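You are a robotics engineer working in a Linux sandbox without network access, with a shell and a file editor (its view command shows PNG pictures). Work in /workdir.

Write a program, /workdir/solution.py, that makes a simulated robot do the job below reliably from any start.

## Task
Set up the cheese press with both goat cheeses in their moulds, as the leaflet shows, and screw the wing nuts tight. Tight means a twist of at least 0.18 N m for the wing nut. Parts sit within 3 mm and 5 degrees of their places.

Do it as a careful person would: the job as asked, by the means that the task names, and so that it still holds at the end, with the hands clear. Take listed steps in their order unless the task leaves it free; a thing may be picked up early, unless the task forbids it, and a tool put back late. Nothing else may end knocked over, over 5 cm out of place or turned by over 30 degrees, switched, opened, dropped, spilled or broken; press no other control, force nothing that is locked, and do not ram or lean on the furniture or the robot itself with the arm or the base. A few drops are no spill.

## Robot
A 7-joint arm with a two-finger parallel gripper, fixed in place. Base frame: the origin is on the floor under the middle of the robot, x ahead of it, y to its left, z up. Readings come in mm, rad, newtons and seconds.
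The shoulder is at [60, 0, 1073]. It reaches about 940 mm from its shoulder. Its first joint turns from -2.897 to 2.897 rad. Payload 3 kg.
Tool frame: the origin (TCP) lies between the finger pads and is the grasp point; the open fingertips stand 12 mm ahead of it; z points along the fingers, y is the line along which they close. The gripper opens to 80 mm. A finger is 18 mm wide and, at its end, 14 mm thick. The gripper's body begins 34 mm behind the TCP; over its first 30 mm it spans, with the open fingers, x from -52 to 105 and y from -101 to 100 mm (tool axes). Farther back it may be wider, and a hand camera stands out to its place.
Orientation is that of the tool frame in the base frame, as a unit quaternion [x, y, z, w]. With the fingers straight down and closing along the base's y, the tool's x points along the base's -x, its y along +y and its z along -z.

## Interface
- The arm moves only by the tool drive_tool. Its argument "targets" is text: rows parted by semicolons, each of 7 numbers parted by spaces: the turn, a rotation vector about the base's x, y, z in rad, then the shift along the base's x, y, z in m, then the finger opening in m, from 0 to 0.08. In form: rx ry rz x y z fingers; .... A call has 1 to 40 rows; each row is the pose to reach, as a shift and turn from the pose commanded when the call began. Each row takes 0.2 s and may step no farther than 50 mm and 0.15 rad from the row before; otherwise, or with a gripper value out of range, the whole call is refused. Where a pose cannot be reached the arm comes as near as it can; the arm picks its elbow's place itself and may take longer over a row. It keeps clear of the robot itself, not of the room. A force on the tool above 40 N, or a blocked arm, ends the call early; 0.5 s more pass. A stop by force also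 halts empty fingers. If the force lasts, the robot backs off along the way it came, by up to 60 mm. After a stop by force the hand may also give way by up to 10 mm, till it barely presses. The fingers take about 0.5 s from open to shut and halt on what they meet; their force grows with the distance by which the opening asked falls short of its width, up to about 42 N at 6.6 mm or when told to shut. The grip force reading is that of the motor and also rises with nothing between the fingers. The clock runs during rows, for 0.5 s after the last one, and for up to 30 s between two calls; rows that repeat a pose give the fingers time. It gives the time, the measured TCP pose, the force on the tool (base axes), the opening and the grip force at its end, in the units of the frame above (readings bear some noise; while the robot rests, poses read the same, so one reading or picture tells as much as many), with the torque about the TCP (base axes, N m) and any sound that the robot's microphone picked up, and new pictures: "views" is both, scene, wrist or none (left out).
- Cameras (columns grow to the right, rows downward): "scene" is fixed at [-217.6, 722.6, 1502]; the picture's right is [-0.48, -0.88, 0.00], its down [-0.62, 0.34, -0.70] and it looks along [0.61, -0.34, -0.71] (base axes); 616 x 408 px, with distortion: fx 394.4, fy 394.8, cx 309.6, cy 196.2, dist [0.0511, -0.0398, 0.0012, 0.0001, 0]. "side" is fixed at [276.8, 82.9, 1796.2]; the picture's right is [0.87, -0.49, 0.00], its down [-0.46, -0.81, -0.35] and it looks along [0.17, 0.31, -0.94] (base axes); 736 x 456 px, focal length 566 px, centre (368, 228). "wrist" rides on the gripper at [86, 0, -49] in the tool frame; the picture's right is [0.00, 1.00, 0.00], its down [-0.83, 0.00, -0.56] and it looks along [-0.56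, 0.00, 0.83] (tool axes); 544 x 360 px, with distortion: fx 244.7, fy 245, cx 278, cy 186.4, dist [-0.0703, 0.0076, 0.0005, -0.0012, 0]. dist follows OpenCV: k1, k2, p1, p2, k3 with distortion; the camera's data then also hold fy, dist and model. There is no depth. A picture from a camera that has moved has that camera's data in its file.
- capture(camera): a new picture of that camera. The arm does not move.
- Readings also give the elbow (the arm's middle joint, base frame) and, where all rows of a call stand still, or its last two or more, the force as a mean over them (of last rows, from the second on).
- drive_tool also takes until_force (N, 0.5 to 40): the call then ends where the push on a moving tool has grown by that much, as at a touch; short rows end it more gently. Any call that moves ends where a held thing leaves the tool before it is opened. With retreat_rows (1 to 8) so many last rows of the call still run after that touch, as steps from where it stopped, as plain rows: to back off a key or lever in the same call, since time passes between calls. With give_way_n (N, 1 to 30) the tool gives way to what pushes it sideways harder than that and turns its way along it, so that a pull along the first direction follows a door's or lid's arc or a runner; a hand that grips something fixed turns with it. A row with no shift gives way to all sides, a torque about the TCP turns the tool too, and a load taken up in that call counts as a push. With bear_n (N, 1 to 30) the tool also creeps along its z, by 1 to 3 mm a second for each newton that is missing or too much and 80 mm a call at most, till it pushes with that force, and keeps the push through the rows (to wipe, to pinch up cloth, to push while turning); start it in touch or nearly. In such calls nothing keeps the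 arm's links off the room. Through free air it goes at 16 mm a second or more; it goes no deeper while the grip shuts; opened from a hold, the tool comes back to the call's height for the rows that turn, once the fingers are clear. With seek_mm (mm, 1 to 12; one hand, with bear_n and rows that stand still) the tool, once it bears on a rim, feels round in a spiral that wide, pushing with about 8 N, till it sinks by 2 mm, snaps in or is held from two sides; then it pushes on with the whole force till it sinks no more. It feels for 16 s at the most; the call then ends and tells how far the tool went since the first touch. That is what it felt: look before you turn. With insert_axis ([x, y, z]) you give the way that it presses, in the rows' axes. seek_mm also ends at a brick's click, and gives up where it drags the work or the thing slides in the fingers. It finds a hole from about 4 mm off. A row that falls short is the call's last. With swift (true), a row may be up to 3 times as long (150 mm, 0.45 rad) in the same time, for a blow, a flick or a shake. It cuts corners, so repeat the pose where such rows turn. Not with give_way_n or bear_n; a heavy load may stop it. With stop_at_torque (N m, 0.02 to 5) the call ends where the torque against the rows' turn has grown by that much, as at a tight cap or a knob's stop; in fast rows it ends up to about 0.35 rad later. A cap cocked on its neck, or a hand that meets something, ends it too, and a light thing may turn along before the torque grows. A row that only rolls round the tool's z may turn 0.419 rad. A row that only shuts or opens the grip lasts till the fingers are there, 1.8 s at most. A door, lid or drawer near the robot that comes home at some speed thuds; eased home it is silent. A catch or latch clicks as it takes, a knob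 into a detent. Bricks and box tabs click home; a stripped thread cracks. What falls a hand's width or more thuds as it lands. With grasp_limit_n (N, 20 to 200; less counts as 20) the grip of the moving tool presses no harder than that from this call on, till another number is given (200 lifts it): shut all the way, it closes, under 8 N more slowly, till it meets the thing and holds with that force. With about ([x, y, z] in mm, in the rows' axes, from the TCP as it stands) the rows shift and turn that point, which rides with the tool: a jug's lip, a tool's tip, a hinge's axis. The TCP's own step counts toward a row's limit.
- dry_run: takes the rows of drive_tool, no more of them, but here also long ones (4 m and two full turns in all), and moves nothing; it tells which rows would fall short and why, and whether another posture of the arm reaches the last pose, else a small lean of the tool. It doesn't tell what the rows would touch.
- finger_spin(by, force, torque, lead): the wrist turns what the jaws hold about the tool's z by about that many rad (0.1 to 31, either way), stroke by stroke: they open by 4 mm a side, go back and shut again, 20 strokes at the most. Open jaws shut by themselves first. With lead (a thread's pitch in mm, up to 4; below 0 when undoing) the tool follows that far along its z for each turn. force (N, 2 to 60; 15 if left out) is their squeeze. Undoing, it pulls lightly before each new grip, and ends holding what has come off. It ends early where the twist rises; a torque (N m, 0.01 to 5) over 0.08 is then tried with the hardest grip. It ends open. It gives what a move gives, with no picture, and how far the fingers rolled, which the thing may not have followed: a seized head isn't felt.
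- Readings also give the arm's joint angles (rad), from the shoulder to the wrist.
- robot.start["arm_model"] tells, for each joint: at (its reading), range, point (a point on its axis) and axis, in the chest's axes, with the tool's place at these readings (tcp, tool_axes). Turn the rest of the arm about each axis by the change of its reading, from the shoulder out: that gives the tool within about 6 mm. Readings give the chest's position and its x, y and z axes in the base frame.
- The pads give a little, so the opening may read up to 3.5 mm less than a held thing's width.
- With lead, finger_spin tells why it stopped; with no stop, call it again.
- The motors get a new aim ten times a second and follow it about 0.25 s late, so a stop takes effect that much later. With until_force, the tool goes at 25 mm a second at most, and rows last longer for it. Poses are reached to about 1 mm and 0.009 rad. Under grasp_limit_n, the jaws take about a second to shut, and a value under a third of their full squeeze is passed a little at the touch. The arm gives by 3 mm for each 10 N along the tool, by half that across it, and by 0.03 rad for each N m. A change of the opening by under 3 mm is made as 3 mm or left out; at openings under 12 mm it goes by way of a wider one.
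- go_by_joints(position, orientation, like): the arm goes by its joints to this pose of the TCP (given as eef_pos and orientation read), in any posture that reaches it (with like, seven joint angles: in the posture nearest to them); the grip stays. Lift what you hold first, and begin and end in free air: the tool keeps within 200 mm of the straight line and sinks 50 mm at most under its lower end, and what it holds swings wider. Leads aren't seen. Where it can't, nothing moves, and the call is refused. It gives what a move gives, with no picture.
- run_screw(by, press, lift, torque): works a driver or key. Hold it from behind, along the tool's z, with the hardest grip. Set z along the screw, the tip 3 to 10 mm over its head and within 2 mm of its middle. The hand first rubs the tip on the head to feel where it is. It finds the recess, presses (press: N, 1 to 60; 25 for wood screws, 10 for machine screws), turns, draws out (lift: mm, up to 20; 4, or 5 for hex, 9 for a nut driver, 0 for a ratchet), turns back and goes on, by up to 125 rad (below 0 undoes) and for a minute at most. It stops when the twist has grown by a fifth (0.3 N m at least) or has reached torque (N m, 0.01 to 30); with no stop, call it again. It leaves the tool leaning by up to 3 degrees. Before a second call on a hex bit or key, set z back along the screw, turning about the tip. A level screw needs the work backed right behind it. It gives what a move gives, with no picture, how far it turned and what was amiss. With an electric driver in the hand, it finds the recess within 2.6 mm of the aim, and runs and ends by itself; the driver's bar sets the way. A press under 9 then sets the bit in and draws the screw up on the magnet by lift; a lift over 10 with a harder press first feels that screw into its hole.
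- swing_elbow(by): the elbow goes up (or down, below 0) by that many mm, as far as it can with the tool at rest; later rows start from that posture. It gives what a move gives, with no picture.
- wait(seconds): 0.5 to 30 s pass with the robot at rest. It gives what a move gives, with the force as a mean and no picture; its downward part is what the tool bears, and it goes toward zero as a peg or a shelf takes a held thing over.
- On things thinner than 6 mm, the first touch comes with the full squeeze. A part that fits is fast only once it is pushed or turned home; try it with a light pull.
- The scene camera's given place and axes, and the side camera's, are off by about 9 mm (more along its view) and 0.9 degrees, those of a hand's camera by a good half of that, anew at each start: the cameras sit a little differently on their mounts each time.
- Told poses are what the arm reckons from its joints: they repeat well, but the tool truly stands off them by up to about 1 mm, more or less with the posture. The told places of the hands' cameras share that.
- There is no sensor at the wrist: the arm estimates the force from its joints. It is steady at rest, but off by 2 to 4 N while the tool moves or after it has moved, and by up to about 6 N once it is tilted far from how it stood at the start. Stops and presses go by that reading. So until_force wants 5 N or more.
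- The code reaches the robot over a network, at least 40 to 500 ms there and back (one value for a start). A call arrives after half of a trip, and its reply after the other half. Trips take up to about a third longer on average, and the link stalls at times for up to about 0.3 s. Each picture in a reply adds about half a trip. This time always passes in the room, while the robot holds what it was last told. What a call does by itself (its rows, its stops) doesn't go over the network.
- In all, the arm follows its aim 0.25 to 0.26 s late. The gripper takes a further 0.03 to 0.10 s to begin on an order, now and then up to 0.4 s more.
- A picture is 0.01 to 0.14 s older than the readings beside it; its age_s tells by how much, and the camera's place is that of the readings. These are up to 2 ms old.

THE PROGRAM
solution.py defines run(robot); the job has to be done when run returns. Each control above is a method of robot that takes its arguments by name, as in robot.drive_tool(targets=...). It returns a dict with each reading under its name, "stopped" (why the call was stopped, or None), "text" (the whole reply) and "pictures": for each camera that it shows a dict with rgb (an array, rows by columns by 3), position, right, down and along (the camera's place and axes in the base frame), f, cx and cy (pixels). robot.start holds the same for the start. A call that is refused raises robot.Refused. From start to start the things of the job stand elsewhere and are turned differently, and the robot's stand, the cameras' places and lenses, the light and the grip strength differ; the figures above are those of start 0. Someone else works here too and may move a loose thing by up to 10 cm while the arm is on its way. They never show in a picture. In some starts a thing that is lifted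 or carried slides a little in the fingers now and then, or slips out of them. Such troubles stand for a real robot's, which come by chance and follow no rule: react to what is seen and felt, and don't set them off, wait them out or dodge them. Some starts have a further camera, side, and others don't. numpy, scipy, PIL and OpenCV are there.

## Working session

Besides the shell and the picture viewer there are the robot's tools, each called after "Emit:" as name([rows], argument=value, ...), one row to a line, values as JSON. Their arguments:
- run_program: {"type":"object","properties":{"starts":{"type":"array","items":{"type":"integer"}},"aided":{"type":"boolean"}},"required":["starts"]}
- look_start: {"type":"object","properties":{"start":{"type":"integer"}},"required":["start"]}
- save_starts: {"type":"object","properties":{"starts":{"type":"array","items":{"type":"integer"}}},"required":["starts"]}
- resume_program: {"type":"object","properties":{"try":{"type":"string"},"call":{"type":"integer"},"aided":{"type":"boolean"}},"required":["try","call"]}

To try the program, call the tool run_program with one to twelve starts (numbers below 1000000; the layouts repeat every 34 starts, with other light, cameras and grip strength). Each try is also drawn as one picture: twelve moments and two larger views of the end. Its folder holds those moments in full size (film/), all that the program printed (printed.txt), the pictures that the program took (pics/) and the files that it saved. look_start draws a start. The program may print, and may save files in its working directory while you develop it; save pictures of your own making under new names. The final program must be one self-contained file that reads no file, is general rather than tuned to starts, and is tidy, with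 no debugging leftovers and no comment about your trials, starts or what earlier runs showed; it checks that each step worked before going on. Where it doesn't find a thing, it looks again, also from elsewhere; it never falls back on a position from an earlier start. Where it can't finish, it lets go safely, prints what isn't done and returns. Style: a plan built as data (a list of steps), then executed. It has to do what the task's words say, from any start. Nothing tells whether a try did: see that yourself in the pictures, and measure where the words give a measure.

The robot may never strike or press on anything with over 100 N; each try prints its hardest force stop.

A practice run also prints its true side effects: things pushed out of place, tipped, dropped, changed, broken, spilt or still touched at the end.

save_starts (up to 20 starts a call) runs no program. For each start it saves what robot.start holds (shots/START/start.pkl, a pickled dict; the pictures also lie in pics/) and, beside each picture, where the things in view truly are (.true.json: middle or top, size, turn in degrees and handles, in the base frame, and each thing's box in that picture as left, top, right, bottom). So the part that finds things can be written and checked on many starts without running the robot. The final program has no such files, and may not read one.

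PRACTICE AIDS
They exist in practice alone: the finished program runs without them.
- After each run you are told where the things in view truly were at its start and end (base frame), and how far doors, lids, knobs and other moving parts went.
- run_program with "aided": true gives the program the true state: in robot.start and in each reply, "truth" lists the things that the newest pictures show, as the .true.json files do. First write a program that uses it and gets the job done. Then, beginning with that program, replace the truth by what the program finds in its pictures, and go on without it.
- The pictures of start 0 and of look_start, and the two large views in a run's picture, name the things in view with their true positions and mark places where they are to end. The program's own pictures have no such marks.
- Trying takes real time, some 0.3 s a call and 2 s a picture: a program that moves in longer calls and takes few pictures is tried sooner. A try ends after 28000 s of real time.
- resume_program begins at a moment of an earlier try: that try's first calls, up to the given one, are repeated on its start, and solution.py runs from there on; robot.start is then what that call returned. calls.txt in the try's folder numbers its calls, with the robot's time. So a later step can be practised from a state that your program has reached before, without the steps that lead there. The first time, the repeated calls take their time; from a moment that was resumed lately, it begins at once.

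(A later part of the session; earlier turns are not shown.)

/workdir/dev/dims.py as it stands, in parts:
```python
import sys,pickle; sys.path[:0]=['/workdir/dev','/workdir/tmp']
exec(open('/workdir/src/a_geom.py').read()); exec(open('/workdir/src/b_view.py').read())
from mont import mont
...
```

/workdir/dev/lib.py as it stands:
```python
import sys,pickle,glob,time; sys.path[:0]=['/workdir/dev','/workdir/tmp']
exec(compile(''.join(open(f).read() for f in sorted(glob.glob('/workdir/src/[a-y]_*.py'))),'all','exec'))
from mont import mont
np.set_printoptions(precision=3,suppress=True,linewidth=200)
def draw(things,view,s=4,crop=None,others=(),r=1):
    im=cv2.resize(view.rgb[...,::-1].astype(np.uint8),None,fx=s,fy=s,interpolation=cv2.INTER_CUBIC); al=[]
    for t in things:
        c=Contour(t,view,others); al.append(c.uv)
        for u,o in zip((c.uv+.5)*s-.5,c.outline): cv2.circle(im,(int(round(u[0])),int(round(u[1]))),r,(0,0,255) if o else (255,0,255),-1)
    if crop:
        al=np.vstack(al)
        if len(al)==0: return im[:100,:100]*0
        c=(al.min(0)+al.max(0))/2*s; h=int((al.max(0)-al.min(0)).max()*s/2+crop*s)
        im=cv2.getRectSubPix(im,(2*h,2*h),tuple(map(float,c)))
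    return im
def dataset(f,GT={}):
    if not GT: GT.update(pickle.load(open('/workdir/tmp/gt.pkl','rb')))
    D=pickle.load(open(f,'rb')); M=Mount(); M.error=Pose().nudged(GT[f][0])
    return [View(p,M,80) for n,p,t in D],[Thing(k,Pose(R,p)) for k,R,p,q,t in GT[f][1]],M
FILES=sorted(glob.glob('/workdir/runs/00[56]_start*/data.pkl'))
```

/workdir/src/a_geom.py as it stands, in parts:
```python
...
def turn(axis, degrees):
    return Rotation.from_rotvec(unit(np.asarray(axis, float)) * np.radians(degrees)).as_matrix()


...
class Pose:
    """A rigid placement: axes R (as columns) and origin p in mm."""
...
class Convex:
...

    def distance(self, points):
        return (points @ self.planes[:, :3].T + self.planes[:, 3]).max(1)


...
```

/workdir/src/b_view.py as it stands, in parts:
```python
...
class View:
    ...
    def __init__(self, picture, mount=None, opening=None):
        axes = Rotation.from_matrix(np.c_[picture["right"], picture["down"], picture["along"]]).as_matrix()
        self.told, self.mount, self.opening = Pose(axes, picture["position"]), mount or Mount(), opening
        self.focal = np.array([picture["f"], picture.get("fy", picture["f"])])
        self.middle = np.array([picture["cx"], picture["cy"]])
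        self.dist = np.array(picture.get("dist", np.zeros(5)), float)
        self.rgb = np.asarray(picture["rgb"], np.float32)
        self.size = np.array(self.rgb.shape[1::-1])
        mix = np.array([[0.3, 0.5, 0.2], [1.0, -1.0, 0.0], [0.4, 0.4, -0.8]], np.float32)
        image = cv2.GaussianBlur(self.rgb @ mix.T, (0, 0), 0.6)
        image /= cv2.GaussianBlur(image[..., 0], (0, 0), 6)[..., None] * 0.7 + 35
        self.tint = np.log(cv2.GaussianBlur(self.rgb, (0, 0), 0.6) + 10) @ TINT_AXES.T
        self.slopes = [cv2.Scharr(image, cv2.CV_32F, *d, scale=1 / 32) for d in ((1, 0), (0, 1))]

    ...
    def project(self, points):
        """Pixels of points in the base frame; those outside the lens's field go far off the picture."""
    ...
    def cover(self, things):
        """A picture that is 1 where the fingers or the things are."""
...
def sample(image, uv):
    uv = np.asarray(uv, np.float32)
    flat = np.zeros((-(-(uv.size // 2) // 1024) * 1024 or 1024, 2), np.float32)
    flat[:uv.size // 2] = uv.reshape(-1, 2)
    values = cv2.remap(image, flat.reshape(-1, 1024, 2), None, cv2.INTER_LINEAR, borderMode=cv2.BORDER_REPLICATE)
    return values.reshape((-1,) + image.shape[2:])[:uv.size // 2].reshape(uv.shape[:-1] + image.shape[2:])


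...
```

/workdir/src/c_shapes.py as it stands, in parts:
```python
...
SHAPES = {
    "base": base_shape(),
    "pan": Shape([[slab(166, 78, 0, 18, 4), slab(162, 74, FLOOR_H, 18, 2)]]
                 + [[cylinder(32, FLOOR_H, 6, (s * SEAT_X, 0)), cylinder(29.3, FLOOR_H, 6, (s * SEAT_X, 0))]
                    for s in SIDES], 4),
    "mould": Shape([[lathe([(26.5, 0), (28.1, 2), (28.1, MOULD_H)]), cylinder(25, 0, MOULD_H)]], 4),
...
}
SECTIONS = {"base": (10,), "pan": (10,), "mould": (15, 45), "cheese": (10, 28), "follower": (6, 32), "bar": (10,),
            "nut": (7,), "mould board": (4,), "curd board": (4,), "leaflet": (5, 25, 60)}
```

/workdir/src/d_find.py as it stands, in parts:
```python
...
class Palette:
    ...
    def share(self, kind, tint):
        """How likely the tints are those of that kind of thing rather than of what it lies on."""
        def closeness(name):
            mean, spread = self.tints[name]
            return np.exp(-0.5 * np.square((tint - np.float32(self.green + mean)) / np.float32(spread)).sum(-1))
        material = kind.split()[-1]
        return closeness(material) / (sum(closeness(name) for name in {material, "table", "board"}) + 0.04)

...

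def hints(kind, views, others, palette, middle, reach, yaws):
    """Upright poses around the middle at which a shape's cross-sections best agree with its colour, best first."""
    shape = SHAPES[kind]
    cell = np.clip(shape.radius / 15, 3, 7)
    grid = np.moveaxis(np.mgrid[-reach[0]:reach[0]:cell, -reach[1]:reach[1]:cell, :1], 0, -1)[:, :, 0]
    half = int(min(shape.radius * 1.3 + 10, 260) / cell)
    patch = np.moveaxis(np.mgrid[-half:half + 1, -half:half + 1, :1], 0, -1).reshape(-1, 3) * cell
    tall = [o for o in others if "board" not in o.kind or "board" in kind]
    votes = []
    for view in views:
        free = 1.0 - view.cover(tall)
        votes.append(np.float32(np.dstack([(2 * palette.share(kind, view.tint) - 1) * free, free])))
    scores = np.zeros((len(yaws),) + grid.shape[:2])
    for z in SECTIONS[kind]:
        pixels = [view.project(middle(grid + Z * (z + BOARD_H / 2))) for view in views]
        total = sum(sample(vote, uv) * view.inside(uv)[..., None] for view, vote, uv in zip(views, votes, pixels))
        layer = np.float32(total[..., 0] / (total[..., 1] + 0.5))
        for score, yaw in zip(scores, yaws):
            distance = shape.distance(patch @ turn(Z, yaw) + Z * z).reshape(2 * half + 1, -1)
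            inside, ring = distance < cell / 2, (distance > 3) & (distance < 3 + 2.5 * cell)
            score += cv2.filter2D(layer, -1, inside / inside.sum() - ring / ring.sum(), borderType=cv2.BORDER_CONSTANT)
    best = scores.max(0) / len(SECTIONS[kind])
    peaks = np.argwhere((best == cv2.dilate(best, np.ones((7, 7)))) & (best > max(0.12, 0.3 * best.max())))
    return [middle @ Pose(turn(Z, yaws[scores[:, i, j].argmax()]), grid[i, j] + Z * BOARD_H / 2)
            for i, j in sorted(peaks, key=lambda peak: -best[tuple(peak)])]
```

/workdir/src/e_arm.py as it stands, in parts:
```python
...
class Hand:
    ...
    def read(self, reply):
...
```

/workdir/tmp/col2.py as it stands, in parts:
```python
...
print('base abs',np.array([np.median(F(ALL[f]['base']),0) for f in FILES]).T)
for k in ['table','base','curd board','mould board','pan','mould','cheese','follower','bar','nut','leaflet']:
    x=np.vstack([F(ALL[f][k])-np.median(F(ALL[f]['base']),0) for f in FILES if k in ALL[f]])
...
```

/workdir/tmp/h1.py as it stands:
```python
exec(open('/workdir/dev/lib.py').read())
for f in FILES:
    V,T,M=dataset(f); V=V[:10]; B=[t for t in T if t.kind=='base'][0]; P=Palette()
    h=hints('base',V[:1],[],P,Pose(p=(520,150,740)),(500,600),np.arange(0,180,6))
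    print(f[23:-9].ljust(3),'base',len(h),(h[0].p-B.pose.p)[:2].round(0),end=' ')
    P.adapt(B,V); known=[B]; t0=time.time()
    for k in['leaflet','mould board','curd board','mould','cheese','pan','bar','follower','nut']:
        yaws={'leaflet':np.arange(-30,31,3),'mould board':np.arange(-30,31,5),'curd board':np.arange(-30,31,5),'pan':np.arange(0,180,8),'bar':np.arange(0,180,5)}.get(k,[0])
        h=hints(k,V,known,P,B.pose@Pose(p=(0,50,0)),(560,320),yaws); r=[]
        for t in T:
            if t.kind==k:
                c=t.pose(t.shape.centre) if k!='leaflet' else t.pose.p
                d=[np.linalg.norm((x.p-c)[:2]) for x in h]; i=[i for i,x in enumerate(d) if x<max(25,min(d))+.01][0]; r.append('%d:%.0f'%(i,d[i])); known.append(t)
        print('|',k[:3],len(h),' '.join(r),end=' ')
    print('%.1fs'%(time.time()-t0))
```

View /workdir/tmp/m1.png

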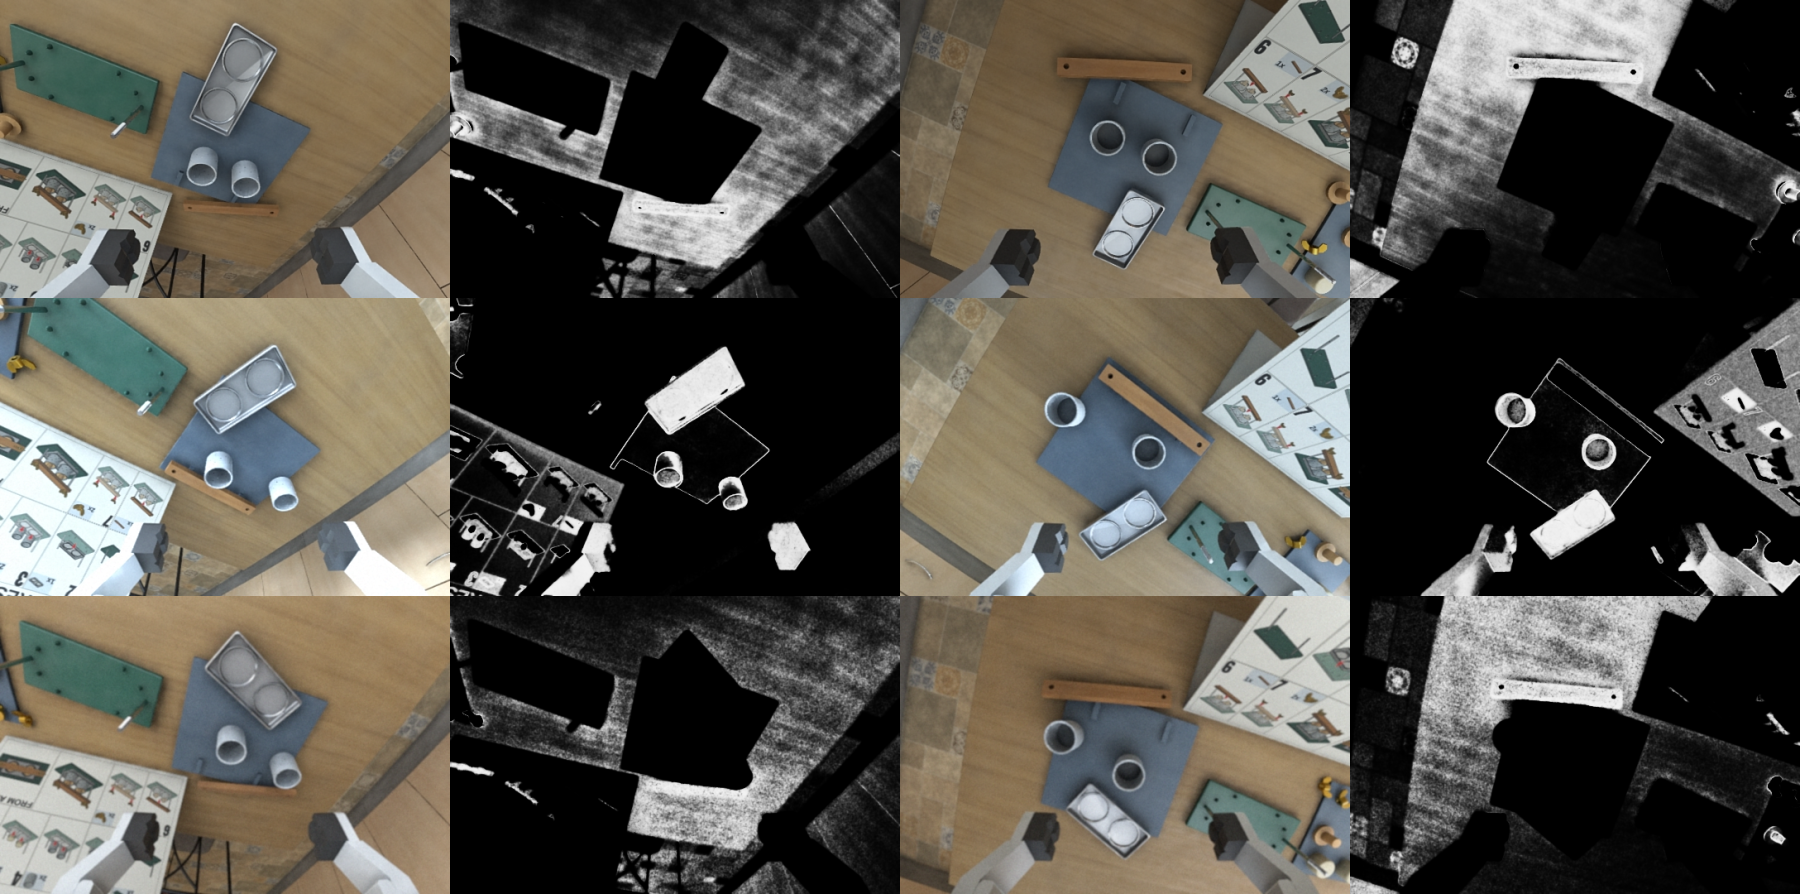

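```bash
cd /workdir && python3 - <<'E'
s=open('src/d_find.py').read()
s=s[:s.index('def hints(')]+'''def overhead(views, votes, points):
    """What the views agree on at a level grid of points: the colour vote, and the edges' doubled direction."""
    total = np.zeros(points.shape[:2] + (4,), np.float32)
    for view, vote in zip(views, votes):
        uv = view.project(points)
        seen = sample(vote, uv) * view.inside(uv)[..., None]
        shades = sample(view.shades, uv)
        gx, gy = (cv2.Scharr(shades, cv2.CV_32F, *d, scale=1 / 32) for d in ((0, 1), (1, 0)))
        gain = seen[..., 1] / ((gx * gx + gy * gy).sum(-1) + 0.05 ** 2)
        total += np.dstack([seen, (gx * gx - gy * gy).sum(-1) * gain, 2 * (gx * gy).sum(-1) * gain])
    return [total[..., i] / (total[..., 1] + 0.5) for i in (0, 2, 3)]


def hints(kind, views, others, palette, middle, reach, yaws):
    """Upright poses around the middle at which a shape's cross-sections agree with the views, best first."""
    shape, cell = SHAPES[kind], 3.0
    grid = np.moveaxis(np.mgrid[-reach[0]:reach[0]:cell, -reach[1]:reach[1]:cell, :1], 0, -1)[:, :, 0]
    half = int(min(shape.radius * 1.2 + 15, 230) / cell)
    patch = np.moveaxis(np.mgrid[-half:half + 1, -half:half + 1, :1], 0, -1).reshape(-1, 3) * cell
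    tall = [o for o in others if "board" not in o.kind or "board" in kind]
    frees = [1.0 - view.cover(tall) for view in views]
    votes = [np.float32(np.dstack([palette.share(kind, v.tint) * free, free])) for v, free in zip(views, frees)]
    levels, sections = OUTLINES[kind]
    scores = np.zeros((len(levels), len(yaws)) + grid.shape[:2], np.float32)
    for z in sections:
        layers = [overhead(views, votes, middle(grid + Z * (level + z))) for level in levels]
        upright = np.float32(shape.distance(patch + Z * z, sideways=True)).reshape(2 * half + 1, -1)
        for i, yaw in enumerate(yaws):
            distance = cv2.warpAffine(upright, cv2.getRotationMatrix2D((half, half), float(yaw), 1), upright.shape,
                                      borderValue=99)
            nx, ny = np.gradient(distance, cell)
            inside, ring = distance < cell / 2, (distance > 4) & (distance < 14)
            band = np.exp(-0.5 * (distance / 2.5) ** 2)
            kernels = (inside / inside.sum() - 0.5 * ring / ring.sum(),
                       band * (nx * nx - ny * ny).clip(-1, 1) / band.sum(), band * (2 * nx * ny).clip(-1, 1) / band.sum())
            for j, layer in enumerate(layers):
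                colour, a, b = (cv2.filter2D(image, -1, kernel, borderType=cv2.BORDER_CONSTANT)
                                for image, kernel in zip(layer, kernels))
                scores[j, i] += colour.clip(0) * (a + b + 0.03).clip(0)
    best = scores.max((0, 1))
    peaks = np.argwhere((best == cv2.dilate(best, np.ones((9, 9)))) & (best > max(0.005, 0.1 * best.max())))
    poses = []
    for x, y in sorted(peaks, key=lambda peak: -best[tuple(peak)]):
        j, i = np.unravel_index(scores[..., x, y].argmax(), scores.shape[:2])
        poses.append(middle @ Pose(turn(Z, yaws[i]), grid[x, y] + Z * levels[j]))
        poses[-1].score=best[x,y]
    return poses
'''
open('src/d_find.py','w').write(s)
s=open('src/a_geom.py').read()
s=s.replace('''    def distance(self, points):
        return np.min([body.distance(points) for body, *_ in self.solids], axis=0)
''','''    def distance(self, points, sideways=False):
        return np.min([body.distance(points) for body, *_ in self.solids], axis=0)
''')
open('src/a_geom.py','w').write(s)
s=open('src/b_view.py').read()
s=s.replace('''        self.tint =''','''        self.shades = image
        self.tint =''')
open('src/b_view.py','w').write(s)
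s=open('src/c_shapes.py').read()
s=s[:s.index('SECTIONS')]+'''
# For each kind, the levels over the table at which it may stand, and the heights of its telling cross-sections.
OUTLINES = {"base": ((0,), (11,)), "pan": ((0, 8), (17,)), "mould": ((0, 8), (54,)), "cheese": ((0, 8), (31,)),
            "follower": ((0, 8), (8, 38)), "bar": ((0, 8, 16), (13,)), "nut": ((0, 8), (9,)),
            "mould board": ((0,), (7,)), "curd board": ((0,), (7,)), "leaflet": ((0,), (3, 25, 60))}
'''
open('src/c_shapes.py','w').write(s)
s=open('tmp/h1.py').read()
s=s.replace("'mould','cheese','pan'","'pan','mould','cheese'").replace("print('|',k[:3],len(h),' '.join(r),end=' ')","print('|',k[:3],' '.join(r),'%.2f/%.2f'%(h[len(r)-1].score,h[len(r)].score if len(h)>len(r) else 0),end=' ')")
open('tmp/h1.py','w').write(s)
E
python3 tmp/h1.py
```

```text
4   base 7 [-2. -1.] | lea 0:2 0.18/0.11 | mou 0:1 0.03/0.02 | cur 0:1 0.04/0.00 | pan 0:3 0.08/0.02 | mou 0:1 1:1 0.09/0.01 | che 1:2 0:2 0.27/0.03 | bar 0:4 0.10/0.02 | fol 0:2 1:0 0.24/0.03 | nut 0:17 1:4 0.05/0.04 12.7s
6   base 5 [1. 1.] | lea 0:2 0.21/0.12 | mou 0:3 0.03/0.02 | cur 0:2 0.04/0.00 | pan 0:2 0.08/0.02 | mou 0:3 1:2 0.10/0.02 | che 0:1 1:2 0.22/0.04 | bar 0:2 0.11/0.01 | fol 1:2 0:1 0.08/0.03 | nut 0:6 2:4 0.09/0.03 12.9s
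11  base 8 [-0. -1.] | lea 0:3 0.19/0.11 | mou 0:2 0.03/0.02 | cur 0:1 0.04/0.00 | pan 0:5 0.07/0.02 | mou 0:2 1:2 0.10/0.00 | che 0:1 1:0 0.30/0.00 | bar 0:3 0.06/0.06 | fol 0:1 1:3 0.11/0.03 | nut 0:4 1:13 0.08/0.05 12.7s
13  base 9 [0. 1.] | lea 0:2 0.21/0.09 | mou 0:4 0.03/0.02 | cur 0:1 0.04/0.02 | pan 0:2 0.09/0.02 | mou 1:2 0:2 0.09/0.01 | che 0:2 1:2 0.26/0.00 | bar 0:2 0.11/0.02 | fol 0:1 1:2 0.20/0.03 | nut 1:16 0:2 0.09/0.09 10.0s
18  base 8 [-1. -1.] | lea 0:4 0.21/0.12 | mou 0:2 0.03/0.02 | cur 0:2 0.04/0.00 | pan 0:1 0.08/0.02 | mou 0:2 1:1 0.09/0.01 | che 0:1 1:1 0.27/0.04 | bar 0:3 0.10/0.02 | fol 1:1 0:1 0.19/0.03 | nut 2:16 0:15 0.09/0.09 11.2s
19  base 6 [-1.  1.] | lea 0:2 0.19/0.11 | mou 1:3 0.03/0.03 | cur 0:1 0.04/0.00 | pan 0:1 0.08/0.02 | mou 1:1 0:1 0.10/0.01 | che 0:0 1:1 0.27/0.04 | bar 0:4 0.11/0.02 | fol 0:1 1:5 0.12/0.03 | nut 1:7 0:12 0.06/0.03 12.7s
20  base 8 [-1. -2.] | lea 0:3 0.26/0.11 | mou 0:0 0.04/0.02 | cur 0:2 0.04/0.02 | pan 0:3 0.07/0.02 | mou 0:0 1:1 0.09/0.00 | che 0:1 1:1 0.26/0.00 | bar 0:2 0.06/0.05 | fol 1:0 0:2 0.14/0.05 | nut 2:9 0:6 0.07/0.05 12.9s
26  base 6 [-1.  0.] | lea 0:5 0.18/0.10 | mou 0:1 0.03/0.02 | cur 0:2 0.04/0.02 | pan 0:4 0.08/0.02 | mou 1:2 0:2 0.09/0.01 | che 0:1 1:2 0.27/0.03 | bar 0:1 0.10/0.02 | fol 1:4 0:1 0.16/0.05 | nut 0:15 1:17 0.05/0.04 11.9s
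29  base 9 [-1.  2.] | lea 0:3 0.21/0.10 | mou 0:0 0.04/0.02 | cur 0:1 0.05/0.00 | pan 0:5 0.07/0.02 | mou 0:1 1:3 0.10/0.00 | che 0:4 1:3 0.21/0.02 | bar 0:1 0.10/0.04 | fol 1:2 0:1 0.23/0.04 | nut 1:7 0:8 0.09/0.01 12.0s
31  base 10 [ 0. -1.] | lea 0:3 0.23/0.12 | mou 0:4 0.03/0.02 | cur 0:1 0.04/0.00 | pan 0:2 0.08/0.02 | mou 0:1 1:1 0.08/0.02 | che 0:1 1:1 0.19/0.05 | bar 0:2 0.10/0.00 | fol 0:1 1:2 0.10/0.02 | nut 1:12 0:5 0.07/0.04 11.6s
33  base 5 [ 1. -1.] | lea 0:3 0.18/0.10 | mou 0:2 0.03/0.02 | cur 0:3 0.04/0.00 | pan 0:4 0.08/0.03 | mou 1:0 0:1 0.09/0.02 | che 0:3 1:1 0.30/0.00 | bar 0:5 0.07/0.03 | fol 0:1 1:7 0.12/0.04 | nut 1:10 0:8 0.10/0.02 9.2s
7   base 13 [-1.  1.] | lea 0:4 0.21/0.09 | mou 0:1 0.02/0.02 | cur 0:1 0.04/0.00 | pan 0:3 0.07/0.02 | mou 1:1 0:1 0.09/0.01 | che 0:3 1:3 0.17/0.00 | bar 0:1 0.10/0.03 | fol 1:2 0:1 0.13/0.03 | nut 0:2 1:13 0.10/0.10 9.0s
8   base 5 [ 0. -3.] | lea 0:3 0.20/0.11 | mou 0:2 0.03/0.02 | cur 0:2 0.04/0.02 | pan 0:1 0.07/0.02 | mou 1:4 0:3 0.08/0.01 | che 0:0 1:1 0.27/0.03 | bar 0:2 0.10/0.03 | fol 0:0 1:1 0.19/0.06 | nut 0:4 1:13 0.08/0.07 11.4s
9   base 11 [-1.  0.] | lea 0:4 0.19/0.10 | mou 0:2 0.03/0.03 | cur 0:2 0.04/0.02 | pan 0:6 0.08/0.02 | mou 0:2 1:1 0.10/0.02 | che 0:2 1:1 0.31/0.04 | bar 0:3 0.06/0.02 | fol 0:1 1:2 0.19/0.04 | nut 1:6 0:12 0.05/0.02 11.7s
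```

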